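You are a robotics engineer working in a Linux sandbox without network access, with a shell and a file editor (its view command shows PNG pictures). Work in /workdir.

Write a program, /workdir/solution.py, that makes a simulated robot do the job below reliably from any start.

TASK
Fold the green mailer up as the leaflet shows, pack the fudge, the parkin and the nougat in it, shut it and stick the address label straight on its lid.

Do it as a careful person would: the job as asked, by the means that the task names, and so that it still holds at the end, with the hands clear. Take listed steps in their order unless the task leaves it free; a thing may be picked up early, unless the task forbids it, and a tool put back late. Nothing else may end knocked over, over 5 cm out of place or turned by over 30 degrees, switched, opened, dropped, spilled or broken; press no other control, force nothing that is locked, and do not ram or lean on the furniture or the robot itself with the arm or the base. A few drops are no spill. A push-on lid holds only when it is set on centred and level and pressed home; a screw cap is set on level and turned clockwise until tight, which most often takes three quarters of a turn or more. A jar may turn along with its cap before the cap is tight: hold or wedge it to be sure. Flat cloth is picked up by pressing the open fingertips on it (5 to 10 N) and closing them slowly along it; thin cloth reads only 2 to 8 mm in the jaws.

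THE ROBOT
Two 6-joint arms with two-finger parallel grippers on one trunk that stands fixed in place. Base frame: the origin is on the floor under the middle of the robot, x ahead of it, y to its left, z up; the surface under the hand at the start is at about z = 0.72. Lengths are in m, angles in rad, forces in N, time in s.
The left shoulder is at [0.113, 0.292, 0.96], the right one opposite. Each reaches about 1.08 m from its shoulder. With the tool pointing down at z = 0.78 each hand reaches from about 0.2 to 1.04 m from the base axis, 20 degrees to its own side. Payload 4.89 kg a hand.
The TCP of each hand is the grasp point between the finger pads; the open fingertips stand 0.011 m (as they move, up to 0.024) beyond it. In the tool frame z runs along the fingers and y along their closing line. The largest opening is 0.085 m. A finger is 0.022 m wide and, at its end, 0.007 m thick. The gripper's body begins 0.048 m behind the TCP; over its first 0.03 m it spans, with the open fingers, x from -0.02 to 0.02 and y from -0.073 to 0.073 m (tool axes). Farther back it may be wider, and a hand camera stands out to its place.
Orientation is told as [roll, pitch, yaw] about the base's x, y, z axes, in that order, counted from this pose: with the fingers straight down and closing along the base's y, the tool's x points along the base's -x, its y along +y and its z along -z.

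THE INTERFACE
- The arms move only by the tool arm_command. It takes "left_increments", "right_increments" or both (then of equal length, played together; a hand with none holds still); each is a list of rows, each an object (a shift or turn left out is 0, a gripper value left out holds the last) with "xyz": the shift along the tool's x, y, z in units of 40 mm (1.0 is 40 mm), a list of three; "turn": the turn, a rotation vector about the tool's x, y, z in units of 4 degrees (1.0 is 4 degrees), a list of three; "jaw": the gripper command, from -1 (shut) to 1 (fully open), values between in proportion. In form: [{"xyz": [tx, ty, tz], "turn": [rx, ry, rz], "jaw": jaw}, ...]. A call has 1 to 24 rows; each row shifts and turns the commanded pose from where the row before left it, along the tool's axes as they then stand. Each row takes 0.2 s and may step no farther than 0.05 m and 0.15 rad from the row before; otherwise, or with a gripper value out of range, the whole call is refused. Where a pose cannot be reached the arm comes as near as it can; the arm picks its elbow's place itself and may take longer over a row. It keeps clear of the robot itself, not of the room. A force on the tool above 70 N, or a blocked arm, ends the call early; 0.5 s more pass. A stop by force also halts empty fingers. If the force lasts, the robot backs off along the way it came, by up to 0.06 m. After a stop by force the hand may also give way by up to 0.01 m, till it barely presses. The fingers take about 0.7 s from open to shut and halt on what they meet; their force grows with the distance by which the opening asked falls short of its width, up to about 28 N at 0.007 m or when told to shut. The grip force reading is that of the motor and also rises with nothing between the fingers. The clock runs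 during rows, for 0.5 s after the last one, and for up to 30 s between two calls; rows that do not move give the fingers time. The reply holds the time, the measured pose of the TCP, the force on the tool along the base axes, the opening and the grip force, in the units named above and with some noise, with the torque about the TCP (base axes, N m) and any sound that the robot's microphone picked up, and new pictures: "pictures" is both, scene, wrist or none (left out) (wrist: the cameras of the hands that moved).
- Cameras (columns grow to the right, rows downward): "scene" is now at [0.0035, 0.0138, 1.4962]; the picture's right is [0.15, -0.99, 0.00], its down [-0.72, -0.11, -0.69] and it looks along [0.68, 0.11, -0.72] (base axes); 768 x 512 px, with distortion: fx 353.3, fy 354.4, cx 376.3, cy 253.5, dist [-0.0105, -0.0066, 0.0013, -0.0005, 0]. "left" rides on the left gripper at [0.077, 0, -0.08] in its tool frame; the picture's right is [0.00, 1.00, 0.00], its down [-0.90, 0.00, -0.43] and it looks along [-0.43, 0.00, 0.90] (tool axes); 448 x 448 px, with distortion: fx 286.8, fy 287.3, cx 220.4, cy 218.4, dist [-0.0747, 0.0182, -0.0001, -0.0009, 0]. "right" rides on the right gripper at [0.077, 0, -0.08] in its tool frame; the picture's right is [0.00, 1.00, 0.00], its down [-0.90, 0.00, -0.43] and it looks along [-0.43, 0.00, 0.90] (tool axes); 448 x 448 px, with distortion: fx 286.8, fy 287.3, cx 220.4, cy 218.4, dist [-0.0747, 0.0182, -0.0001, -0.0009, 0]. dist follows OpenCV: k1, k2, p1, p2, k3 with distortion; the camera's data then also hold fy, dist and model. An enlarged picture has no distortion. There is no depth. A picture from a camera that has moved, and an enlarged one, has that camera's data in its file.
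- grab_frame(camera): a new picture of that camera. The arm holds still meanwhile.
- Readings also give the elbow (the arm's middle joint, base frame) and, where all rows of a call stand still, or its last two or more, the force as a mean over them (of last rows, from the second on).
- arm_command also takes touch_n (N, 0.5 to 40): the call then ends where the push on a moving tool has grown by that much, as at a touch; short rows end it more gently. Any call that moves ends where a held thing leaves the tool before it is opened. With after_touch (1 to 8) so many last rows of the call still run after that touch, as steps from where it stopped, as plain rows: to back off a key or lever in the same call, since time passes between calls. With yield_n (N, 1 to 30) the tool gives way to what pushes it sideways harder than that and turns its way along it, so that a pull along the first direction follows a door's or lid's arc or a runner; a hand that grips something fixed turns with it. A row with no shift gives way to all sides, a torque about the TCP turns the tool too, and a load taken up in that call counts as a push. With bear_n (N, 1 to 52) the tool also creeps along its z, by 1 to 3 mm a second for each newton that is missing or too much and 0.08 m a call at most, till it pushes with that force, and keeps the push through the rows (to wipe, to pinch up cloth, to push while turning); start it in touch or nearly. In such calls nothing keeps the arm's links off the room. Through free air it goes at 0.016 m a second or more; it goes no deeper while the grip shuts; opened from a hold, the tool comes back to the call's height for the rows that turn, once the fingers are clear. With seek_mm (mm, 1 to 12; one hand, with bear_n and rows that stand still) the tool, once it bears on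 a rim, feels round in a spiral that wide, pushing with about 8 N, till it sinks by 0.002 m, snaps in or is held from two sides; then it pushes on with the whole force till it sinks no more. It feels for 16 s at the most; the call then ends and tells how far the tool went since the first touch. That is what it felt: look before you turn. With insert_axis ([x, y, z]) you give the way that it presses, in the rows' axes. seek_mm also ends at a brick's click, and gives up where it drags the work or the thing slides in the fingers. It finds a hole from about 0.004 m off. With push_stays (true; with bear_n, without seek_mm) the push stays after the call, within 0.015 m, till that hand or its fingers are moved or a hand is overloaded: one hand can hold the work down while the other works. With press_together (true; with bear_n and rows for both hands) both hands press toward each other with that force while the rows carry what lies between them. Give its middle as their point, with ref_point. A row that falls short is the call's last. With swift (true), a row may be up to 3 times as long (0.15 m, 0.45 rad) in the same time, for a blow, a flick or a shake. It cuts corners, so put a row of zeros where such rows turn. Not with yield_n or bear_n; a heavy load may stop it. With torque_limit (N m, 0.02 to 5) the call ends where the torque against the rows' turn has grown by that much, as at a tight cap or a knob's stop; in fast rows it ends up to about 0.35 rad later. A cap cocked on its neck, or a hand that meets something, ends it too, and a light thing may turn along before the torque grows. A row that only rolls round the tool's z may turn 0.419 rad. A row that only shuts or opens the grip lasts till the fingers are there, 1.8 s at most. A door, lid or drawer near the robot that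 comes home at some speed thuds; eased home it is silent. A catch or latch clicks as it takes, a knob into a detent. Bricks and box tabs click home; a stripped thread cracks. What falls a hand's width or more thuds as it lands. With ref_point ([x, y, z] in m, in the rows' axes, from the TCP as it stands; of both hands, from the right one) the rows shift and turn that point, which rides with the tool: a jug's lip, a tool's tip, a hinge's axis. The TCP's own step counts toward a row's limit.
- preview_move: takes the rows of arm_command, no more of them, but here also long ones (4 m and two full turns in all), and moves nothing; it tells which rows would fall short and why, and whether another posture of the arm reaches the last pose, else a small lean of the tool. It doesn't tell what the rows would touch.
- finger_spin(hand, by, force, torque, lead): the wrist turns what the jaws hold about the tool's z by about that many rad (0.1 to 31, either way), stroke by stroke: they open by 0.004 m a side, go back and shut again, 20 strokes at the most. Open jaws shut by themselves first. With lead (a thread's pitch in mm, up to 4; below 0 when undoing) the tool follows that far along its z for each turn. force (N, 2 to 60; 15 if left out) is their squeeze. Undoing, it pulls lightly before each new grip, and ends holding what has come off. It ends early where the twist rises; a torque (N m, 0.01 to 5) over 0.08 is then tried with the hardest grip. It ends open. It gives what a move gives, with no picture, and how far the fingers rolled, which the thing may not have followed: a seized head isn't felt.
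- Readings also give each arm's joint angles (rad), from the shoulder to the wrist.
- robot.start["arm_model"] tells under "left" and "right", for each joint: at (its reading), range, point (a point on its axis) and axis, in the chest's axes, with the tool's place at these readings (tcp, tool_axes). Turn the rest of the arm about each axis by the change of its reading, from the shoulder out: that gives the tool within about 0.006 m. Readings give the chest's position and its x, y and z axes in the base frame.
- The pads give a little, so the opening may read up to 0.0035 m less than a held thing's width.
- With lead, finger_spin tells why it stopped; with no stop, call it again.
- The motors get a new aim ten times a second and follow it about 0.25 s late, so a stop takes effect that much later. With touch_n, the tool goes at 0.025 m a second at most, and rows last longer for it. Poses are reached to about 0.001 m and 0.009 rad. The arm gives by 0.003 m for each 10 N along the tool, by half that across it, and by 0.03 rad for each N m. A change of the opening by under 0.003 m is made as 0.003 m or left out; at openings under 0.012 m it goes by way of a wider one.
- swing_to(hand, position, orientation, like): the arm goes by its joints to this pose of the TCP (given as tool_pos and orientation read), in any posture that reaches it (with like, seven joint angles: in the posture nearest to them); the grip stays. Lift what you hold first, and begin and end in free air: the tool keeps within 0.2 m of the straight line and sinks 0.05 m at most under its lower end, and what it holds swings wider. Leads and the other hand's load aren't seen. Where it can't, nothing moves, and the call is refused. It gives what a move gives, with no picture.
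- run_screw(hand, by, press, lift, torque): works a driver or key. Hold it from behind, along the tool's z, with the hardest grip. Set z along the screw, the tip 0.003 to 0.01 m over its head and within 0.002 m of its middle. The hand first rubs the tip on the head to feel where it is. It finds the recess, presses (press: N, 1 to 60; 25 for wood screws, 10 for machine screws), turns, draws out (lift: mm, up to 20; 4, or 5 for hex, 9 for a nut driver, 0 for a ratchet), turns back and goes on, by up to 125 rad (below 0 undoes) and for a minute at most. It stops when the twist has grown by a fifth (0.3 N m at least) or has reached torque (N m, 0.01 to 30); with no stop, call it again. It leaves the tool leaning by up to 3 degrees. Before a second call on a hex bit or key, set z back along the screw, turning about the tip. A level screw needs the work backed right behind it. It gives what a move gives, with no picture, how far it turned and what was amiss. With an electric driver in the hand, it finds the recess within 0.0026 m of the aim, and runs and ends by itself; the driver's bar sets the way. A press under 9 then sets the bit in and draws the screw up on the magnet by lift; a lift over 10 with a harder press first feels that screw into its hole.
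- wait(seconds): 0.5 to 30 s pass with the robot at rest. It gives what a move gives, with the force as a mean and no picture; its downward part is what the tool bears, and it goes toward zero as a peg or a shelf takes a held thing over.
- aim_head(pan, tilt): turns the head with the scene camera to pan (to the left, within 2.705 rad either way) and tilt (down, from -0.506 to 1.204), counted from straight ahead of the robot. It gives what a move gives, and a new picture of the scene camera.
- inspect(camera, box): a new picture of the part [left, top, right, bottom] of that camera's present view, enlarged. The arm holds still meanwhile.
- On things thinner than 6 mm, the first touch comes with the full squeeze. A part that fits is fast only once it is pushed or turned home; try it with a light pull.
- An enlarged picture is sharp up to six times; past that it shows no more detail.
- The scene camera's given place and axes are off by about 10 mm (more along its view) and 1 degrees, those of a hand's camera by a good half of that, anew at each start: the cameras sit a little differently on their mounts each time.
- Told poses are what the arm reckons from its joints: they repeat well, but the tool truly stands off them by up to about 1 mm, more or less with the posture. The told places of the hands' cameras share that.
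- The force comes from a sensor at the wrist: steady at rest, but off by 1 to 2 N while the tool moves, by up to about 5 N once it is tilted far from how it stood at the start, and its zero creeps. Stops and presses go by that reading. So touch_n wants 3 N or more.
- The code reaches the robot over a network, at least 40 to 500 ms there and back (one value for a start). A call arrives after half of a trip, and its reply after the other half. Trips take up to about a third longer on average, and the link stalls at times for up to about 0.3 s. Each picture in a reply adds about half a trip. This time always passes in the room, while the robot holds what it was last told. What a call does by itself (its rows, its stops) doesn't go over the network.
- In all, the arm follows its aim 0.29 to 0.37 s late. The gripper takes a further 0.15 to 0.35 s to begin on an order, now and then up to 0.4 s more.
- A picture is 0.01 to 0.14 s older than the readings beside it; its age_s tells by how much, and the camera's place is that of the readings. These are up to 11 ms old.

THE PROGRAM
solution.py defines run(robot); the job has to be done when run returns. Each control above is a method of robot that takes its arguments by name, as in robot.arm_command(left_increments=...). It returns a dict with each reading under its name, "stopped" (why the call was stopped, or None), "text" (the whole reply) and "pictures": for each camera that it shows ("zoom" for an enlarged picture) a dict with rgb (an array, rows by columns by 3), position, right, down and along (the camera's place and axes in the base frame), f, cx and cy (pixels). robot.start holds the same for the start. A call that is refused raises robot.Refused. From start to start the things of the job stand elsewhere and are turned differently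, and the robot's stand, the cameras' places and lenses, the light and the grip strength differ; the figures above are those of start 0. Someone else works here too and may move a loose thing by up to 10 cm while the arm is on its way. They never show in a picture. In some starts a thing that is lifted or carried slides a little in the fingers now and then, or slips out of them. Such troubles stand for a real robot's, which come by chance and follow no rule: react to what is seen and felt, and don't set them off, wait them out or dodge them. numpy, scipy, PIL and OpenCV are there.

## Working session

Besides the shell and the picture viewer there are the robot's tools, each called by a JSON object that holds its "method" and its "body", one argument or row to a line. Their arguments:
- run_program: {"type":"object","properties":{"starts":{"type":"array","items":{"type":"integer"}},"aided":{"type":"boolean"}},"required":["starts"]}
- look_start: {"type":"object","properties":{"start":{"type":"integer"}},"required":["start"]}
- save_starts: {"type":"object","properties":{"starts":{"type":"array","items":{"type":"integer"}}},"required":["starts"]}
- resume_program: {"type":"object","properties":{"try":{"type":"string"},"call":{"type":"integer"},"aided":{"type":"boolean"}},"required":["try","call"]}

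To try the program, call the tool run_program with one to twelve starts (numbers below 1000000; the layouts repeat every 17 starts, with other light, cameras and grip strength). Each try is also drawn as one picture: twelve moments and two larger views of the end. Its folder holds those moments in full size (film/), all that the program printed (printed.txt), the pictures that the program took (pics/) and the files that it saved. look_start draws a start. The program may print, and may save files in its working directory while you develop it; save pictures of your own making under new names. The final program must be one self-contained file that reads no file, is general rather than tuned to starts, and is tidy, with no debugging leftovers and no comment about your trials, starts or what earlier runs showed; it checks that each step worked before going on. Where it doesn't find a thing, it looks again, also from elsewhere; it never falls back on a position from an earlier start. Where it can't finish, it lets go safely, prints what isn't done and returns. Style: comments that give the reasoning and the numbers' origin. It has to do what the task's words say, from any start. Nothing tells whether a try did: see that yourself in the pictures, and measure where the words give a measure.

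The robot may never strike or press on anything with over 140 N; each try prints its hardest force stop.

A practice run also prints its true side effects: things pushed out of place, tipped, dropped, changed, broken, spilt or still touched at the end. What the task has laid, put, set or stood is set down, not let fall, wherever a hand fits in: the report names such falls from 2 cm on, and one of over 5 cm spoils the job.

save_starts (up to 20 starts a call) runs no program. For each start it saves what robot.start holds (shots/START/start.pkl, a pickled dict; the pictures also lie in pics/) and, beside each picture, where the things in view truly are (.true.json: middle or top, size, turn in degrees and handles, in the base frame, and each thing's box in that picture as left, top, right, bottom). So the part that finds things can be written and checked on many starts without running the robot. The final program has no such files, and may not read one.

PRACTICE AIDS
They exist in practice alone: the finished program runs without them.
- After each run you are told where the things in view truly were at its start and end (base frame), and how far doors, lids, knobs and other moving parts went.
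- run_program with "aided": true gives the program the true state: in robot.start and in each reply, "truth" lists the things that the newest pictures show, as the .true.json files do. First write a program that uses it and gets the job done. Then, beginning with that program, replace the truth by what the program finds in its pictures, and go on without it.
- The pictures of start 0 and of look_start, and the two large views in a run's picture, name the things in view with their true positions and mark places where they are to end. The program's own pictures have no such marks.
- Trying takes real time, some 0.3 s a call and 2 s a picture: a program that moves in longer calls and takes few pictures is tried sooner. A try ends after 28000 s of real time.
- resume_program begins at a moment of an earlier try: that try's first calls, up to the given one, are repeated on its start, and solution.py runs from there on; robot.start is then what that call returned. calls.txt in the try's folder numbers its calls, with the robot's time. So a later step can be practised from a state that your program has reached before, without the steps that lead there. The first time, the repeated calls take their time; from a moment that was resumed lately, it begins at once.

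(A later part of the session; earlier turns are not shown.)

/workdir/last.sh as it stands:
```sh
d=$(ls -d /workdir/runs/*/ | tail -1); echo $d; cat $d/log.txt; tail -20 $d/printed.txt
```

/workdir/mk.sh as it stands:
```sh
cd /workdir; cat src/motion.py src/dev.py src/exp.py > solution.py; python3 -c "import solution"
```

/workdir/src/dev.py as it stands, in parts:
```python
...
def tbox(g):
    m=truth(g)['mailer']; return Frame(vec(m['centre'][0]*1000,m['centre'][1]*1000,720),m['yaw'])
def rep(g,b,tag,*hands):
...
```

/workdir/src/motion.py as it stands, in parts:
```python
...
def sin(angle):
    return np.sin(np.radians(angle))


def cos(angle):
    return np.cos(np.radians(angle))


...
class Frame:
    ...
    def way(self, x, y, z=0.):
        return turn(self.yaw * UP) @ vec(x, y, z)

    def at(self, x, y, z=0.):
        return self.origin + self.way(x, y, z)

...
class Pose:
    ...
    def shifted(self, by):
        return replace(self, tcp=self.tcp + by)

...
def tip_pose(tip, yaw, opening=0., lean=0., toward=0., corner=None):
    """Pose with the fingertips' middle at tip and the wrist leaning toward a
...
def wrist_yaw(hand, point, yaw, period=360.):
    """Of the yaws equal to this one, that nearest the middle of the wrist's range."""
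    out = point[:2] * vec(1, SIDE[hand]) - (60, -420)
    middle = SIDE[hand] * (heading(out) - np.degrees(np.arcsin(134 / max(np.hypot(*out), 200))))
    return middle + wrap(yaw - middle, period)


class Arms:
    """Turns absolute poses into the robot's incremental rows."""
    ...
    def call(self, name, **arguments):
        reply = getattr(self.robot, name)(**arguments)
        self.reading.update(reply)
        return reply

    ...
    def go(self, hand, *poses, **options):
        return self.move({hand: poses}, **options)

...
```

{"method": "run_program", "body": {
  "starts": [0],
  "aided": true
}}

```text
start 0: the program ran to its end; ended at 101 s after 59 calls; force stops 0; side effects: tuck box is still touched; picture: runs/012_start0/film.png
truly, at the start (base frame, m): green mailer middle [0.65, 0.095, 0.721], turned -128.0 degrees; fudge middle [0.744, 0.534, 0.728], turned 142.0 degrees; green mailer inside top [0.653, 0.093, 0.723], turned -128.0 degrees; parkin middle [0.876, 0.477, 0.728], turned 165.0 degrees; nougat middle [0.885, 0.56, 0.728], turned 175.0 degrees; address label middle [0.806, -0.307, 0.795], turned -115.0 degrees; green mailer right outer wall middle [0.564, -0.016, 0.721], turned to 0.0 degrees (shut 90.0, open 0.0); green mailer right wall top middle [0.54, -0.047, 0.721], turned to 0.0 degrees (shut 90.0, open 0.0); green mailer right inner wall middle [0.516, -0.078, 0.721], turned to 0.0 degrees (shut 90.0, open 0.0); green mailer right back ear middle [0.65, -0.067, 0.721], turned to 0.0 degrees (shut 90.0, open 0.0); green mailer right front ear middle [0.493, 0.054, 0.721], turned to -0.0 degrees (shut 90.0, open 0.0); green mailer back wall middle [0.73, 0.034, 0.721], turned to -0.0 degrees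 (shut 90.0, open 0.0); green mailer front wall middle [0.571, 0.157, 0.721], turned to 0.0 degrees (shut 90.0, open 0.0); green mailer right lid wing middle [0.735, -0.122, 0.721], turned to 0.0 degrees (shut 90.0, open 0.0); green mailer left front ear middle [0.65, 0.258, 0.721], turned to -0.0 degrees (shut 90.0, open 0.0); green mailer lid middle [0.808, -0.027, 0.721], turned to -0.0 degrees (shut 90.0, open 0.0)
truly, at the end (base frame, m): green mailer middle [0.653, 0.095, 0.721], turned -127.0 degrees; fudge middle [0.744, 0.534, 0.728], turned 142.0 degrees; green mailer inside top [0.656, 0.093, 0.723], turned -127.0 degrees; parkin middle [0.876, 0.477, 0.728], turned 165.0 degrees; nougat middle [0.885, 0.56, 0.728], turned 175.0 degrees; green mailer front wall middle [0.576, 0.154, 0.736], turned to 23.5 degrees (shut 90.0, open 0.0); green mailer back wall middle [0.733, 0.034, 0.721], turned to 0.0 degrees (shut 90.0, open 0.0); green mailer left front ear middle [0.655, 0.256, 0.736], turned to -0.0 degrees (shut 90.0, open 0.0); green mailer left outer wall middle [0.738, 0.206, 0.721], turned to 0.0 degrees (shut 90.0, open 0.0); green mailer left back ear middle [0.81, 0.137, 0.722], turned to 0.0 degrees (shut 90.0, open 0.0); green mailer left wall top middle [0.762, 0.238, 0.722], turned to -0.0 degrees (shut 90.0, open 0.0); green mailer lid middle [0.812, -0.026, 0.722], turned to -0.0 degrees (shut 90.0, open 0.0); green mailer right back ear middle [0.654, -0.067, 0.722], turned to 0.0 degrees (shut 90.0, open 0.0); green mailer right outer wall middle [0.568, -0.016, 0.722], turned to 0.0 degrees (shut 90.0, open 0.0); green mailer left inner wall middle [0.786, 0.269, 0.722], turned to -0.0 degrees (shut 90.0, open 0.0); green mailer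 right front ear middle [0.498, 0.051, 0.736], turned to 0.0 degrees (shut 90.0, open 0.0)
truly, parts that move: green mailer right outer wall turns from 90 (shut) to 0 (open) degrees: 0 at the start, 0 to 0 on the way, 0 at the end; green mailer right wall top turns from 90 (shut) to 0 (open) degrees: 0 at the start, 0 to 0 on the way, 0 at the end; green mailer right inner wall turns from 90 (shut) to 0 (open) degrees: 0 at the start, 0 to 0 on the way, 0 at the end; green mailer right back ear turns from 90 (shut) to 0 (open) degrees: 0 at the start, 0 to 0 on the way, 0 at the end; green mailer right front ear turns from 90 (shut) to 0 (open) degrees: -0 at the start, -0 to -0 on the way, 0 at the end; green mailer back wall turns from 90 (shut) to 0 (open) degrees: -0 at the start, -0 to -0 on the way, 0 at the end; green mailer front wall turns from 90 (shut) to 0 (open) degrees: 0 at the start, 0 to 50.3 on the way, 23.5 at the end; green mailer right lid wing turns from 90 (shut) to 0 (open) degrees: 0 at the start, 0 to 0 on the way, 0 at the end
```

```bash
cd /workdir; sh last.sh
```

```text
/workdir/runs/012_start0/
[4 8s] pin |r tip=[-41. 30.5 3.4] e=[-0.9 0.2 18.9] F=[12.4 -5.6 37.6] o=0.0 box=[0. 0. 1.],-128.0,0
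[6 14s] top |l tip=[ -60.7 -124.5 3.4] e=[-0.7 0.6 -0. ] F=[-0.1 -0.6 1.9] o=0.0 box=[0. 0. 1.],-128.0,0
[7 15s] top |l tip=[ -60.7 -124.5 3.3] e=[-0.7 0.7 2.9] F=[ 1.1 -2.7 8.8] o=0.0 box=[0. 0. 1.],-128.0,0
[8 17s] slide |l tip=[ -58.7 -124. 3.3] e=[-2.6 1. 2.9] F=[-4.2 -0.1 7.5] o=0.0 box=[0. 0. 1.],-128.0,0
[9 19s] slide |l tip=[ -54.9 -123.3 3.4] e=[-2.7 1.8 3. ] F=[-4.4 -0.8 7. ] o=0.0 box=[0. 0. 1.],-128.0,0
[10 20s] slide |l tip=[ -50.9 -123.2 3.4] e=[-2.7 1.9 3. ] F=[-4.4 0.3 6.9] o=0.0 box=[-1. 1. 1.],-128.0,0
[13 25s] table -37.99999999999999 0 |l tip=[ -51. -152.1 0.3] e=[-1. 1. -0.] F=[ 0.4 -0.5 1.6] o=0.0 box=[-1. 1. 1.],-128.0,0
[15 29s] edge |l tip=[ -51.2 -147.7 0.4] e=[-1.2 0. -0.2] F=[ 0.5 -1.9 0. ] o=0.0 box=[-1. 0. 1.],-128.0,0
[16 30s] preload |l tip=[ -51.2 -147.6 0.5] e=[-1.2 -2.8 -0.1] F=[-0.9 -7.5 2.5] o=0.0 box=[-1. 0. 1.],-128.0,0
[17 32s] slide |l tip=[ -49.2 -147. 0.5] e=[-2.1 -2.1 -0.1] F=[-3.5 -9.1 2.1] o=0.0 box=[-1. 1. 1.],-127.0,0
[18 33s] slide |l tip=[ -46.6 -146.9 0.4] e=[-2.5 -2. -0.2] F=[-4.3 -7.3 2. ] o=0.0 box=[-1. 1. 1.],-127.0,0
[19 35s] slide |l tip=[ -43.6 -146.7 0.4] e=[-2.5 -1.8 -0.2] F=[-4.3 -8.2 1.7] o=0.0 box=[-1. 1. 1.],-127.0,0
[21 39s] edge |l tip=[ -51.2 -146.7 0.3] e=[-1.2 0. -0.3] F=[ 0.5 -2.1 0.9] o=0.0 box=[-1. 2. 1.],-127.0,0
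[22 41s] preload |l tip=[ -51.2 -146.5 0.4] e=[-1.2 -2.8 -0.2] F=[ 0.2 -10.3 3.3] o=0.0 box=[-1. 2. 1.],-127.0,0
[23 42s] arc 3 |l tip=[ -51.3 -146.7 3. ] e=[-1.3 -2.9 -1.2] F=[-0.2 -7.7 -0.4] o=0.0 fw=2 box=[-1. 2. 1.],-127.0,0
[24 43s] arc 6 |l tip=[ -51.3 -146.3 6.4] e=[-1.2 -2.9 -1.5] F=[-1.1 -9.6 -1.1] o=0.0 fw=5 box=[-1. 2. 1.],-127.0,0
[25 45s] arc 9 |l tip=[ -51.5 -145.9 9.5] e=[-1.4 -2.9 -2. ] F=[-1.3 -9.2 -1.3] o=0.0 fw=7 box=[-1. 2. 1.],-127.0,0
[26 46s] arc 12 |l tip=[ -51.4 -145.2 13.2] e=[-1.4 -2.9 -1.9] F=[-1.7 -8.7 -2.2] o=0.0 fw=10 box=[-1. 2. 1.],-127.0,0
[27 48s] arc 15 |l tip=[ -51.4 -144.7 16.8] e=[-1.4 -3.2 -1.8] F=[-1.4 -9.2 -2. ] o=0.0 fw=13 box=[-1. 2. 1.],-127.0,0
[28 49s] arc 18 |l tip=[ -51.5 -143.3 21.2] e=[-1.4 -2.9 -0.9] F=[-1.4 -9.3 -1.9] o=0.0 fw=17 box=[-1. 2. 2.],-127.0,0
[29 50s] arc 21 |l tip=[ -51.5 -142.5 24.1] e=[-1.4 -3.2 -1.4] F=[-1.7 -9.4 -1.7] o=0.0 fw=19 box=[-1. 2. 1.],-127.0,0
[30 52s] arc 24 |l tip=[ -51.6 -141.2 27.6] e=[-1.5 -3.4 -1.3] F=[-1.7 -9.8 -1. ] o=0.0 fw=22 box=[-1. 2. 1.],-127.0,0
[31 53s] off fw=5 box=[-1. 2. 1.],-127.0,0
[33 59s] table 52.00000000000001 70 |l tip=[ -50.9 -107. 3.8] e=[-0.9 0.3 -0. ] F=[0.6 0.2 1.8] o=70.8 fw=5 box=[-1. 2. 1.],-127.0,0
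[35 64s] edge |l tip=[-51. -99. 4.2] e=[-1. 0. -0.1] F=[ 0.6 -2.8 0.5] o=71.3 fw=4 box=[-1. 2. 1.],-127.0,0
[36 65s] preload |l tip=[-51.1 -98.3 4.4] e=[-1.1 -2.2 -0.2] F=[-0.9 -7.7 0.6] o=72.5 fw=5 box=[-1. 2. 1.],-127.0,0
[37 66s] slide |l tip=[-49.2 -97.9 3.9] e=[-2.2 -1.9 -0.7] F=[-3.3 -8.4 0.3] o=72.5 fw=5 box=[-1. 2. 1.],-127.0,0
[38 68s] slide |l tip=[-46.5 -97.9 4.1] e=[-2.5 -1.9 -0.5] F=[-3.8 -7.7 0.7] o=72.5 fw=6 box=[-1. 2. 1.],-127.0,0
[39 70s] slide |l tip=[-43.4 -97.8 4.1] e=[-2.4 -1.8 -0.4] F=[-3.7 -7.3 0.5] o=72.0 fw=7 box=[-2. 2. 1.],-127.0,0
[41 74s] edge |l tip=[-51. -98.4 3.9] e=[-1.1 0. -0.4] F=[ 1.1 -2.1 1.4] o=71.3 fw=7 box=[-2. 2. 1.],-127.0,0
[42 76s] preload |l tip=[-51.1 -97.5 3.8] e=[-1.2 -2.1 -0.8] F=[-1. -8. -0.2] o=72.5 fw=7 box=[-2. 2. 1.],-127.0,0
[43 77s] arc 3 |l tip=[-51.1 -97.2 7. ] e=[-1.1 -1.9 -1.1] F=[-1. -7.3 -0.4] o=72.0 fw=9 box=[-2. 2. 1.],-127.0,0
[44 78s] arc 6 |l tip=[-51.1 -96.9 10.8] e=[-1.1 -1.9 -1. ] F=[-1. -6.6 -0.7] o=72.0 fw=12 box=[-2. 2. 1.],-127.0,0
[45 80s] arc 9 |l tip=[-51.1 -95.9 14.2] e=[-1.2 -1.3 -1.2] F=[-1.1 -6.9 -1.5] o=72.0 fw=15 box=[-2. 2. 1.],-127.0,0
[46 81s] arc 12 |l tip=[-51.2 -95.4 17.1] e=[-1.2 -1.6 -1.7] F=[-0.9 -6.3 -1.3] o=71.5 fw=18 box=[-2. 2. 1.],-127.0,0
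[47 83s] arc 15 |l tip=[-51.3 -94.3 20.8] e=[-1.3 -1.3 -1.5] F=[-0.9 -5. -2.1] o=71.5 fw=20 box=[-2. 2. 1.],-127.0,0
[48 84s] arc 18 |l tip=[-51.2 -93.1 24.2] e=[-1.2 -1.2 -1.6] F=[-1.3 -3.9 -2.9] o=71.3 fw=23 box=[-2. 2. 2.],-127.0,0
[49 86s] arc 21 |l tip=[-51.2 -91.6 27.7] e=[-1.2 -0.9 -1.5] F=[-0.8 -4. -3.1] o=71.3 fw=26 box=[-2. 2. 2.],-127.0,0
[50 87s] arc 24 |l tip=[-51.1 -90.7 30.7] e=[-1.1 -1.3 -1.9] F=[-1.1 -3.4 -2.7] o=71.3 fw=28 box=[-2. 2. 2.],-127.0,0
[51 88s] arc 27 |l tip=[-51.2 -88.9 34. ] e=[-1.3 -1.1 -1.9] F=[ 1. -3.9 -2.6] o=71.3 fw=31 box=[-2. 2. 2.],-127.0,0
[52 90s] arc 30 |l tip=[-51.1 -87.2 37. ] e=[-1.2 -1.1 -2.1] F=[-0.5 -3.6 -2.6] o=71.3 fw=34 box=[-2. 2. 2.],-127.0,0
[53 91s] arc 33 |l tip=[-51.2 -85.1 40.1] e=[-1.3 -1. -2.1] F=[-0.7 -3.2 -2.7] o=71.3 fw=36 box=[-2. 2. 2.],-127.0,0
[54 93s] arc 36 |l tip=[-51.1 -83.3 43.6] e=[-1.1 -1.3 -1.6] F=[ 0.9 -3.7 -1.9] o=71.3 fw=39 box=[-2. 2. 2.],-127.0,0
[55 94s] arc 39 |l tip=[-51.2 -80.8 46.8] e=[-1.2 -1. -1.3] F=[-0.1 -4.1 -1.5] o=71.3 fw=42 box=[-2. 2. 1.],-127.0,0
[56 95s] arc 42 |l tip=[-51.4 -78.6 49.7] e=[-1.4 -1.1 -1.2] F=[ 0.2 -3.2 -2.2] o=71.3 fw=45 box=[-2. 2. 1.],-127.0,0
[57 97s] arc 45 |l tip=[-51.6 -75.9 52.4] e=[-1.6 -1. -1.1] F=[-0.8 -3.2 -2.4] o=71.3 fw=48 box=[-2. 2. 1.],-127.0,0
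[58 98s] arc 48 |l tip=[-51.2 -73.6 54.8] e=[-1.2 -1.3 -1.2] F=[-1.1 -3.4 -2.1] o=71.3 fw=50 box=[-2. 2. 1.],-127.0,0
[59 100s] off fw=24 box=[-2. 2. 1.],-127.0,0
[59 100s] end |r tip=[-43.1 32.6 3.4] e=[-2.8 2.2 18.9] F=[ 5.7 -0.2 37.1] o=0.0 fw=24 box=[-2. 2. 1.],-127.0,0
```

```bash
cd /workdir
cat > src/exp.py <<'E'
def run(robot):
    g=Arms(robot); b=tbox(g); A,Bh='right','left'; g.pressing.add(A)
    yaw=wrist_yaw(Bh,b.origin,b.yaw+90)
    def P(a,d): return tip_pose(b.at(35,-64-d*cos(a)-1.3*sin(a),1.3+d*sin(a)-1.3*cos(a)),yaw-180,0,30,b.yaw-90,corner=b.way(0,1))
    g.go(Bh,g.aim[Bh].shifted(b.way(0,-30,40)),P(20,72).shifted(b.way(0,-30,40)),P(20,72).shifted(b.way(0,-10,-10)))
    g.go(Bh,P(25,68),P(35,62),P(45,58),P(55,58),step=8); rep(g,b,'55',Bh); a0=55
    for a in (70,90,105,120,120,130,140,150):
        g.go(Bh,*[P(t,58) for t in np.linspace(a0,a,8)]); rep(g,b,f'push {a}',Bh)
        a0=max(a-55,50)
        g.go(Bh,*[P(t,58) for t in np.linspace(a,a0,6)]); 
        if a0==50: g.go(Bh,g.aim[Bh].shifted(b.way(0,-20)))
        rep(g,b,f'  rest')
    g.call('wait',seconds=10); rep(g,b,'wait',A)
    g.call('wait',seconds=20); rep(g,b,'wait',A)
E
sh mk.sh
```

```text
(no output)
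```

{"method": "resume_program", "body": {
  "try": "012_start0",
  "call": 59,
  "aided": true
}}

```text
start 0: the program ran to its end; ended at 191 s after 24 calls; force stops 0; side effects: tuck box is still touched; picture: runs/013_start0/film.png
truly, at the start (base frame, m): green mailer middle [0.65, 0.095, 0.721], turned -128.0 degrees; fudge middle [0.744, 0.534, 0.728], turned 142.0 degrees; green mailer inside top [0.653, 0.093, 0.723], turned -128.0 degrees; parkin middle [0.876, 0.477, 0.728], turned 165.0 degrees; nougat middle [0.885, 0.56, 0.728], turned 175.0 degrees; address label middle [0.806, -0.307, 0.795], turned -115.0 degrees; green mailer right outer wall middle [0.564, -0.016, 0.721], turned to 0.0 degrees (shut 90.0, open 0.0); green mailer right wall top middle [0.54, -0.047, 0.721], turned to 0.0 degrees (shut 90.0, open 0.0); green mailer right inner wall middle [0.516, -0.078, 0.721], turned to 0.0 degrees (shut 90.0, open 0.0); green mailer right back ear middle [0.65, -0.067, 0.721], turned to 0.0 degrees (shut 90.0, open 0.0); green mailer right front ear middle [0.493, 0.054, 0.721], turned to -0.0 degrees (shut 90.0, open 0.0); green mailer back wall middle [0.73, 0.034, 0.721], turned to -0.0 degrees (shut 90.0, open 0.0); green mailer front wall middle [0.571, 0.157, 0.721], turned to 0.0 degrees (shut 90.0, open 0.0); green mailer right lid wing middle [0.735, -0.122, 0.721], turned to 0.0 degrees (shut 90.0, open 0.0); green mailer left front ear middle [0.65, 0.258, 0.721], turned to -0.0 degrees (shut 90.0, open 0.0); green mailer lid middle [0.808, -0.027, 0.721], turned to -0.0 degrees (shut 90.0, open 0.0)
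truly, at the end (base frame, m): green mailer middle [0.654, 0.096, 0.721], turned -127.0 degrees; fudge middle [0.744, 0.534, 0.728], turned 142.0 degrees; green mailer inside top [0.657, 0.093, 0.723], turned -127.0 degrees; parkin middle [0.876, 0.477, 0.728], turned 165.0 degrees; nougat middle [0.885, 0.56, 0.728], turned 175.0 degrees; green mailer back wall middle [0.734, 0.035, 0.721], turned to 0.0 degrees (shut 90.0, open 0.0); green mailer front wall middle [0.576, 0.155, 0.736], turned to 23.5 degrees (shut 90.0, open 0.0); green mailer left outer wall middle [0.738, 0.207, 0.721], turned to 0.0 degrees (shut 90.0, open 0.0); green mailer left back ear middle [0.811, 0.138, 0.721], turned to 0.0 degrees (shut 90.0, open 0.0); green mailer left front ear middle [0.655, 0.256, 0.736], turned to -0.0 degrees (shut 90.0, open 0.0); green mailer left wall top middle [0.763, 0.239, 0.722], turned to -0.0 degrees (shut 90.0, open 0.0); green mailer lid middle [0.812, -0.025, 0.721], turned to -0.0 degrees (shut 90.0, open 0.0); green mailer right back ear middle [0.654, -0.067, 0.722], turned to 0.0 degrees (shut 90.0, open 0.0); green mailer right outer wall middle [0.569, -0.016, 0.722], turned to 0.0 degrees (shut 90.0, open 0.0); green mailer right front ear middle [0.499, 0.051, 0.736], turned to 0.0 degrees (shut 90.0, open 0.0); green mailer left inner wall middle [0.786, 0.27, 0.722], turned to -0.0 degrees (shut 90.0, open 0.0)
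truly, parts that move: green mailer right outer wall turns from 90 (shut) to 0 (open) degrees: 0 at the start, 0 to 0 on the way, 0 at the end; green mailer right wall top turns from 90 (shut) to 0 (open) degrees: 0 at the start, 0 to 0 on the way, 0 at the end; green mailer right inner wall turns from 90 (shut) to 0 (open) degrees: 0 at the start, 0 to 0 on the way, 0 at the end; green mailer right back ear turns from 90 (shut) to 0 (open) degrees: 0 at the start, 0 to 0 on the way, 0 at the end; green mailer right front ear turns from 90 (shut) to 0 (open) degrees: -0 at the start, -0 to -0 on the way, 0 at the end; green mailer back wall turns from 90 (shut) to 0 (open) degrees: -0 at the start, -0 to -0 on the way, 0 at the end; green mailer front wall turns from 90 (shut) to 0 (open) degrees: 0 at the start, 0 to 50.3 on the way, 23.5 at the end; green mailer right lid wing turns from 90 (shut) to 0 (open) degrees: 0 at the start, 0 to 0 on the way, 0 at the end
```

```bash
cd /workdir; sh last.sh
```

```text
/workdir/runs/013_start0/
   [2]> left hand out of reach, approached as far as the arm can: row 9 (row 9: joint 6 at its end (1 is at the shoulder); short by 0.003 m and 0.14 rad)
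[3 113s] 55 |l tip=[ -1.2 -124.9 89.9] e=[-36. -15.9 47.9] F=[-0.4 -0.4 -1.2] o=0.0 fw=24 box=[0. 0. 1.],-127.0,0
[4 116s] push 70 |l tip=[ -9.4 -112.9 95.2] e=[-44.2 -17.3 45.9] F=[-0.2 -0.3 -0.8] o=0.0 fw=24 box=[0. 0. 1.],-127.0,0
[6 119s] rest fw=24 box=[0. 0. 1.],-127.0,0
[7 122s] push 90 |l tip=[-19.7 -95.6 97.2] e=[-54.5 -19.7 44. ] F=[-0.1 0. -0.6] o=0.0 fw=24 box=[0. 0. 1.],-127.0,0
[9 126s] rest fw=24 box=[0. 0. 1.],-127.0,0
[10 129s] push 105 |l tip=[-26.4 -82.7 94. ] e=[-61.2 -21.9 42.4] F=[ 0.3 -0.7 -0.6] o=0.0 fw=24 box=[0. 0. 1.],-127.0,0
[12 132s] rest fw=24 box=[0. 0. 1.],-127.0,0
[13 136s] push 120 |l tip=[-32.8 -70.6 86.8] e=[-67.5 -23.9 40.7] F=[-0.5 -0.9 -0.7] o=0.0 fw=24 box=[0. 0. 1.],-127.0,0
[14 138s] rest fw=24 box=[0. 0. 1.],-127.0,0
[15 141s] push 120 |l tip=[-32.3 -70.7 86.8] e=[-67.1 -24. 40.7] F=[-0.1 -0.1 -0.5] o=0.0 fw=24 box=[0. 0. 1.],-127.0,0
[16 143s] rest fw=24 box=[0. 0. 1.],-127.0,0
[17 146s] push 130 |l tip=[-35.2 -63.4 80.7] e=[-70. -25.1 40.2] F=[-0.1 0.1 -0.5] o=0.0 fw=24 box=[0. 0. 1.],-127.0,0
[18 148s] rest fw=24 box=[0. 0. 1.],-127.0,0
[19 151s] push 140 |l tip=[-37.4 -57.1 73.2] e=[-72.3 -26.1 39.7] F=[ 0.1 0.1 -1. ] o=0.0 fw=24 box=[0. 0. 1.],-127.0,0
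[20 153s] rest fw=24 box=[0. 0. 1.],-127.0,0
[21 157s] push 150 |l tip=[-37.3 -51.4 64.2] e=[-72.2 -26.4 38.9] F=[-0.4 -1. -0.4] o=0.0 fw=24 box=[0. 0. 1.],-127.0,0
[22 159s] rest fw=24 box=[0. 0. 1.],-127.0,0
[23 170s] wait |r tip=[-41.5 31. 3.5] e=[-0.6 -0.1 0. ] F=[ 4. 0.6 37.9] o=0.0 fw=24 box=[-1. -1. 1.],-127.0,0
[24 191s] wait |r tip=[-41.5 31. 3.2] e=[-0.6 -0.1 -0.3] F=[ 3.5 0.6 37.9] o=0.0 fw=24 box=[-1. 0. 1.],-127.0,0
```

```bash
cd /workdir; ls; cat src/motion.py
```

```text
last.sh
mk.sh
mont.py
pics
runs
shots
solution.py
src
start0
tmp
from dataclasses import dataclass, replace
from itertools import product

import cv2
import numpy as np
from scipy import ndimage, optimize
from scipy.spatial.transform import Rotation

# ---------------------------------------------------------------------------
# Small geometry.  Lengths are in mm and angles in degrees throughout; they are
# converted only where the robot is read or commanded.
# ---------------------------------------------------------------------------

HANDS = ('left', 'right')
OTHER = {'left': 'right', 'right': 'left'}
SIDE = {'left': -1, 'right': 1}     # sign of the mailer's x on that hand's side
UP = np.array([0., 0., 1.])
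TOOL_DOWN = np.diag([-1., 1., -1.])  # tool axes at orientation [0, 0, 0]
OPEN = 85.                          # widest opening
FINGER = 7.                         # thickness of a fingertip


class Failed(Exception):
    """A step did not work and cannot be put right."""


def vec(*values):
    return np.array(values, float)


def sin(angle):
    return np.sin(np.radians(angle))


def cos(angle):
    return np.cos(np.radians(angle))


def heading(v):
    return np.degrees(np.arctan2(v[1], v[0]))


def wrap(angle, period=360.):
    return (angle + period / 2) % period - period / 2


def unit(v):
    return v / np.linalg.norm(v)


def turn(rotation_vector):
    return Rotation.from_rotvec(np.radians(rotation_vector)).as_matrix()


def level(angle):
    """Level unit vector with this heading."""
    return vec(cos(angle), sin(angle), 0)


def tip_depth(opening):
    """How far the fingertips stand beyond the TCP: they swing on 57 mm links,
    from 24 mm when shut to 11 mm when open."""
    return 24.2 - 53 * (1 - np.sqrt(1 - (opening / 114.3 - 0.08) ** 2))


@dataclass
class Frame:
    """Where a thing stands: a point and a turn about the vertical."""
    origin: np.ndarray
    yaw: float

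    def way(self, x, y, z=0.):
        return turn(self.yaw * UP) @ vec(x, y, z)

    def at(self, x, y, z=0.):
        return self.origin + self.way(x, y, z)

    def to_world(self, points):
        return self.origin + np.asarray(points) @ turn(self.yaw * UP).T

    def to_local(self, points):
        return (np.asarray(points) - self.origin) @ turn(self.yaw * UP)


@dataclass
class Pose:
    """A hand's pose.  The tool is first turned by yaw about the vertical, then
    leant by the level rotation vector lean.  Yaw is not wrapped, so that moving
    between two poses never takes the way through the wrist's end stop."""
    tcp: np.ndarray
    yaw: float
    lean: np.ndarray
    opening: float

    @property
    def axes(self):
        return turn(self.lean) @ turn(self.yaw * UP) @ TOOL_DOWN

    @property
    def tip(self):
        return self.tcp + self.axes[:, 2] * tip_depth(self.opening)

    def shifted(self, by):
        return replace(self, tcp=self.tcp + by)

    def at_height(self, z):
        return self.shifted((z - self.tip[2]) * UP)

    def jaws(self, opening):
        return replace(self, opening=opening)

    def toward(self, other, part):
        return Pose(self.tcp + part * (other.tcp - self.tcp), self.yaw + part * (other.yaw - self.yaw),
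                    self.lean + part * (other.lean - self.lean), other.opening)


def tip_pose(tip, yaw, opening=0., lean=0., toward=0., corner=None):
    """Pose with the fingertips' middle at tip and the wrist leaning toward a
    heading.  With corner, a direction, it is the tips' foremost edge in that
    direction that lies at tip (a finger is 22 mm wide)."""
    pose = Pose(tip, yaw, lean * level(toward + 90), opening)
    axes = pose.axes
    offset = vec(0, 0, tip_depth(opening))
    if corner is not None:
        along = corner @ axes[:, :2]
        offset[:2] = np.sign(along) * (abs(along) > 0.1) * (11, opening / 2 + FINGER)
    return pose.shifted(-axes @ offset)


# ---------------------------------------------------------------------------
# The arms
# ---------------------------------------------------------------------------

def arm_points(hand, pose):
    """Shoulder, elbow, the three wrist joints and the TCP for this pose in the
    arm's usual posture, or None if it is out of reach.  The link lengths are the
    distances between the joints of the robot's arm model."""
    mirror = vec(1, SIDE[hand], 1)      # work it out for the right arm
    pan_axis = vec(60, -420, 960)
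    tcp, x, z = pose.tcp * mirror, pose.axes[:, 0] * mirror, pose.axes[:, 2] * mirror
    wrist3 = tcp - 242 * z
    out = wrist3 - pan_axis
    if np.hypot(*out[:2]) < 200:
        return None
    pan = heading(out) - np.degrees(np.arcsin(134 / np.hypot(*out[:2])))
    ahead, across = level(pan), level(pan + 90)
    link = unit(np.cross(z, across))
    wrist2 = wrist3 - 100 * link
    wrist1 = wrist2 - 127 * across
    reach = vec((wrist1 - pan_axis) @ ahead, wrist1[2] - pan_axis[2])
    span = np.linalg.norm(reach)
    # 425 + 392 mm is the straight arm; the last joint stops at 175 degrees.
    if not 150 < span < 805 or x @ link > cos(12):
        return None
    rise = heading(reach) + np.degrees(np.arccos((span ** 2 + 425 ** 2 - 392 ** 2) / (850 * span)))
    elbow = pan_axis + 425 * (cos(rise) * ahead + sin(rise) * UP) + 7 * across
    return np.array([pan_axis + 138 * across, elbow, wrist1, wrist2, wrist3, tcp]) * mirror


def arm_balls(hand, pose):
    """Balls (x, y, z, radius) that cover forearm, wrist, gripper and camera."""
    _, elbow, wrist1, wrist2, wrist3, tcp = arm_points(hand, pose)
    x, y, z = pose.axes.T
    half = pose.opening / 2
    links = [(elbow, wrist1, 60), (wrist1, wrist2, 62), (wrist2, wrist3, 62), (wrist3, tcp - 90 * z, 45),
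             (tcp - 80 * z + 40 * x, tcp - 80 * z + 77 * x, 20)]
    for s in (-1, 1):
        links += [(pose.tip - 10 * z + s * (half + 3) * y, pose.tip - 40 * z + s * (half + 8) * y, 13),
                  (pose.tip - 50 * z + s * (half + 15) * y, tcp - 80 * z + s * 50 * y, 20)]
    return np.vstack([np.c_[np.linspace(a, b, 5), np.full(5, r)] for a, b, r in links])


def arm_gap(left, right):
    """Room between the two arms at these poses; negative if one can't be reached."""
    if arm_points('left', left) is None or arm_points('right', right) is None:
        return -1e3
    a, b = arm_balls('left', left), arm_balls('right', right)
    return (np.linalg.norm(a[:, None, :3] - b[:, :3], axis=2) - a[:, None, 3] - b[:, 3]).min()


def wrist_yaw(hand, point, yaw, period=360.):
    """Of the yaws equal to this one, that nearest the middle of the wrist's range."""
    out = point[:2] * vec(1, SIDE[hand]) - (60, -420)
    middle = SIDE[hand] * (heading(out) - np.degrees(np.arcsin(134 / max(np.hypot(*out), 200))))
    return middle + wrap(yaw - middle, period)


class Arms:
    """Turns absolute poses into the robot's incremental rows."""

    def __init__(self, robot):
        self.robot = robot
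        self.reading = dict(robot.start)
        self.aim = {hand: self.measured(hand) for hand in HANDS}    # the commanded poses
        self.pressing = set()

    def call(self, name, **arguments):
        reply = getattr(self.robot, name)(**arguments)
        self.reading.update(reply)
        return reply

    def measured(self, hand):
        tcp = 1000 * np.array(self.reading[hand + '_tool_pos'])
        rotation = Rotation.from_euler('xyz', self.reading[hand + '_orientation']).as_matrix()
        back = rotation[:, 2]
        lean = np.degrees(np.arctan2(np.hypot(*back[:2]), back[2])) * level(heading(back) + 90)
        yaw = wrist_yaw(hand, tcp + 242 * back, heading(turn(-lean) @ rotation[:, 0]))
        return Pose(tcp, yaw, lean, float(np.clip(self.opening(hand), 0, OPEN)))

    def opening(self, hand):
        return 1000 * self.reading[hand + '_opening']

    def force(self, hand):
        return np.array(self.reading[hand + '_wrist_force'])

    def heard(self, sound):
        return sound in self.reading['text']

    def go(self, hand, *poses, **options):
        return self.move({hand: poses}, **options)

    def move(self, paths, step=45., swing=8., **options):
        """Lead each hand through its poses, in step with the other, in rows of at
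        most step mm and swing degrees.  Returns whether the move was stopped."""
        rows = {hand: [self.aim[hand]] for hand in paths}
        for k in range(max(map(len, paths.values()))):
            legs = {hand: (rows[hand][-1], path[min(k, len(path) - 1)]) for hand, path in paths.items()}
            count = max(self._rows_needed(a, b, step, swing) for a, b in legs.values())
            for hand, (a, b) in legs.items():
                rows[hand] += [a.toward(b, (i + 1) / count) for i in range(count)]
        for first in range(0, max(map(len, rows.values())) - 1, 24):
            part = {hand: poses[first:first + 25] for hand, poses in rows.items()}
            if self._play(part, options):
                return True
        return False

    @staticmethod
    def _rows_needed(a, b, step, swing):
        marks = Rotation.from_matrix([a.toward(b, t).axes for t in np.linspace(0, 1, 9)])
        angle = 8 * np.degrees((marks[:-1].inv() * marks[1:]).magnitude().max())
        return max(1, int(np.ceil(max(np.linalg.norm(b.tcp - a.tcp) / step, angle / swing) - 1e-6)))

    def _play(self, part, options):
        """One arm_command.  The robot keeps a hand's commanded pose from call to
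        call, except that a hand without rows settles where it stands and a stop
        leaves the aim as far along the rows as the tool got."""
        increments = {}
        for hand, poses in part.items():
            increments[hand + '_increments'] = [
                {'xyz': ((b.tcp - a.tcp) @ a.axes / 40).tolist(),
                 'turn': (np.degrees(Rotation.from_matrix(a.axes.T @ b.axes).as_rotvec()) / 4).tolist(),
                 **({'jaw': 2 * b.opening / OPEN - 1} if b.opening != a.opening else {})}
                for a, b in zip(poses, poses[1:])]
        stopped = self.call('arm_command', **increments, **options)['stopped']
        self.pressing -= set(part)
        for hand in HANDS:
            now = self.measured(hand)
            if hand in part:
                self.aim[hand] = self._nearest(part[hand], now.tcp) if stopped else part[hand][-1]
            elif hand not in self.pressing:
                self.aim[hand] = replace(now, opening=self.aim[hand].opening)
        return bool(stopped)

    @staticmethod
    def _nearest(poses, point):
        options = []
        for a, b in zip(poses, poses[1:]):
            line = b.tcp - a.tcp
            options.append(a.toward(b, np.clip((point - a.tcp) @ line / (line @ line + 1e-9), 0, 1)))
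        return min(options, key=lambda pose: np.linalg.norm(pose.tcp - point))

    def feel(self, hand, way, force=3., step=2.):
        """Move by way until something is touched; returns whether it was."""
        return self.go(hand, self.aim[hand].shifted(way), step=step, touch_n=force)

    def jaws(self, hand, opening):
        self.go(hand, self.aim[hand].jaws(opening))

    def press(self, hand, force):
        """Come down on the work and go on pressing while the other hand works.
        The push is built up straight down (the arm gives 1 mm for 2.5 N), since a
        leaning tool that creeps along its fingers would shove the work aside."""
        if not self.feel(hand, -16 * UP):
            return False
        self.go(hand, self.aim[hand].shifted(-force / 2.5 * UP))
        along = -self.force(hand) @ self.aim[hand].axes[:, 2]
        self.go(hand, self.aim[hand], bear_n=float(np.clip(along, 1, 50)), push_stays=True)
        self.pressing.add(hand)
        return True
```

```bash
cd /workdir; cat src/dev.py; cat src/exp.py; cat mk.sh last.sh mont.py; ls runs* tries* 2>/dev/null | head -40; ls start0 start0/pics shots/0 shots/0/pics
```

```text
np.set_printoptions(suppress=True,linewidth=200)
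def log(*a):
    with open('log.txt','a') as f: print(*a,file=f)
_call=Arms.call
def _c(s,name,**k):
    s.n=getattr(s,'n',0)+1
    r=_call(s,name,**k)
    for l in r['text'].split('\n'):
        if name!='inspect' and l and not l.startswith(('t:','left_','right_','chest','head','truth','left joints','right joints')) and 'changed by as much' not in l: log(f'   [{s.n}]>',l[:250])
    return r
Arms.call=_c
def truth(g): return {t['name'].replace('green mailer ','').replace('green ',''):t for t in g.reading.get('truth',[])}
def tbox(g):
    m=truth(g)['mailer']; return Frame(vec(m['centre'][0]*1000,m['centre'][1]*1000,720),m['yaw'])
def rep(g,b,tag,*hands):
    o=f'[{getattr(g,"n",0)} {g.reading["t"]:.0f}s] {tag}'; B=turn(b.yaw*UP)
    for h in hands:
        m=g.measured(h)
        o+=f' |{h[0]} tip={np.round(b.to_local(m.tip),1)} e={np.round((m.tcp-g.aim[h].tcp)@B,1)} F={np.round(g.force(h)@B,1)} o={g.opening(h):.1f}'
    T=truth(g)
    o+=' '+' '.join(f"{''.join(w[0] for w in n.split())}={t['now']:.0f}" for n,t in sorted(T.items()) if 'now' in t and abs(t['now'])>0.5)
    if 'mailer' in T: o+=f" box={np.round(b.to_local(vec(*T['mailer']['centre'])*1000))},{T['mailer']['yaw']},{T['mailer']['tilt']}"
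    log(' '.join(o.split()))
def zoom(g,p,r=250):
    c=g.cam if hasattr(g,'cam') else g.call('grab_frame',camera='scene')['pictures']['scene']
    g.cam=c; d=p/1000-c['position']; z=d@c['along']; u=c['cx']+c['f']*(d@c['right'])/z; v=c['cy']+c['f']*(d@c['down'])/z; w=c['f']*r/1000/z
    return g.call('inspect',camera='scene',box=[int(max(0,u-w)),int(max(0,v-w*2/3)),int(min(768,u+w)),int(min(512,v+w*2/3))])
def run(robot):
    g=Arms(robot); b=tbox(g); A,Bh='right','left'; g.pressing.add(A)
    yaw=wrist_yaw(Bh,b.origin,b.yaw+90)
    def P(a,d): return tip_pose(b.at(35,-64-d*cos(a)-1.3*sin(a),1.3+d*sin(a)-1.3*cos(a)),yaw-180,0,30,b.yaw-90,corner=b.way(0,1))
    g.go(Bh,g.aim[Bh].shifted(b.way(0,-30,40)),P(20,72).shifted(b.way(0,-30,40)),P(20,72).shifted(b.way(0,-10,-10)))
    g.go(Bh,P(25,68),P(35,62),P(45,58),P(55,58),step=8); rep(g,b,'55',Bh); a0=55
    for a in (70,90,105,120,120,130,140,150):
        g.go(Bh,*[P(t,58) for t in np.linspace(a0,a,8)]); rep(g,b,f'push {a}',Bh)
        a0=max(a-55,50)
        g.go(Bh,*[P(t,58) for t in np.linspace(a,a0,6)]); 
        if a0==50: g.go(Bh,g.aim[Bh].shifted(b.way(0,-20)))
        rep(g,b,f'  rest')
    g.call('wait',seconds=10); rep(g,b,'wait',A)
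    g.call('wait',seconds=20); rep(g,b,'wait',A)
cd /workdir; cat src/motion.py src/dev.py src/exp.py > solution.py; python3 -c "import solution"
d=$(ls -d /workdir/runs/*/ | tail -1); echo $d; cat $d/log.txt; tail -20 $d/printed.txt
import sys
from PIL import Image, ImageDraw
# usage: mont.py out cols width files...
out,cols,w=sys.argv[1],int(sys.argv[2]),int(sys.argv[3]); fs=sys.argv[4:]
ims=[Image.open(f).convert('RGB') for f in fs]
ims=[i.resize((w,int(i.height*w/i.width)),Image.LANCZOS) for i in ims]
h=max(i.height for i in ims); rows=(len(ims)+cols-1)//cols
M=Image.new('RGB',(w*cols,h*rows))
for k,(i,f) in enumerate(zip(ims,fs)):
    ImageDraw.Draw(i).text((2,2),f.split('/')[-1],fill=(255,255,0))
    M.paste(i,((k%cols)*w,(k//cols)*h))
M.save(out)
runs:
002_start15
003_start0
004_start0
005_start0
006_start0
007_start0
008_start0
009_start0
010_start0
011_start0
012_start0
013_start0
shots/0:
pics
start.pkl

shots/0/pics:
000_left.json
000_left.png
000_left.true.json
000_right.json
000_right.png
000_right.true.json
000_scene.json
000_scene.png
000_scene.true.json

start0:
pics

start0/pics:
000_left.json
000_left.png
000_right.json
000_right.png
000_scene.json
000_scene.png
```

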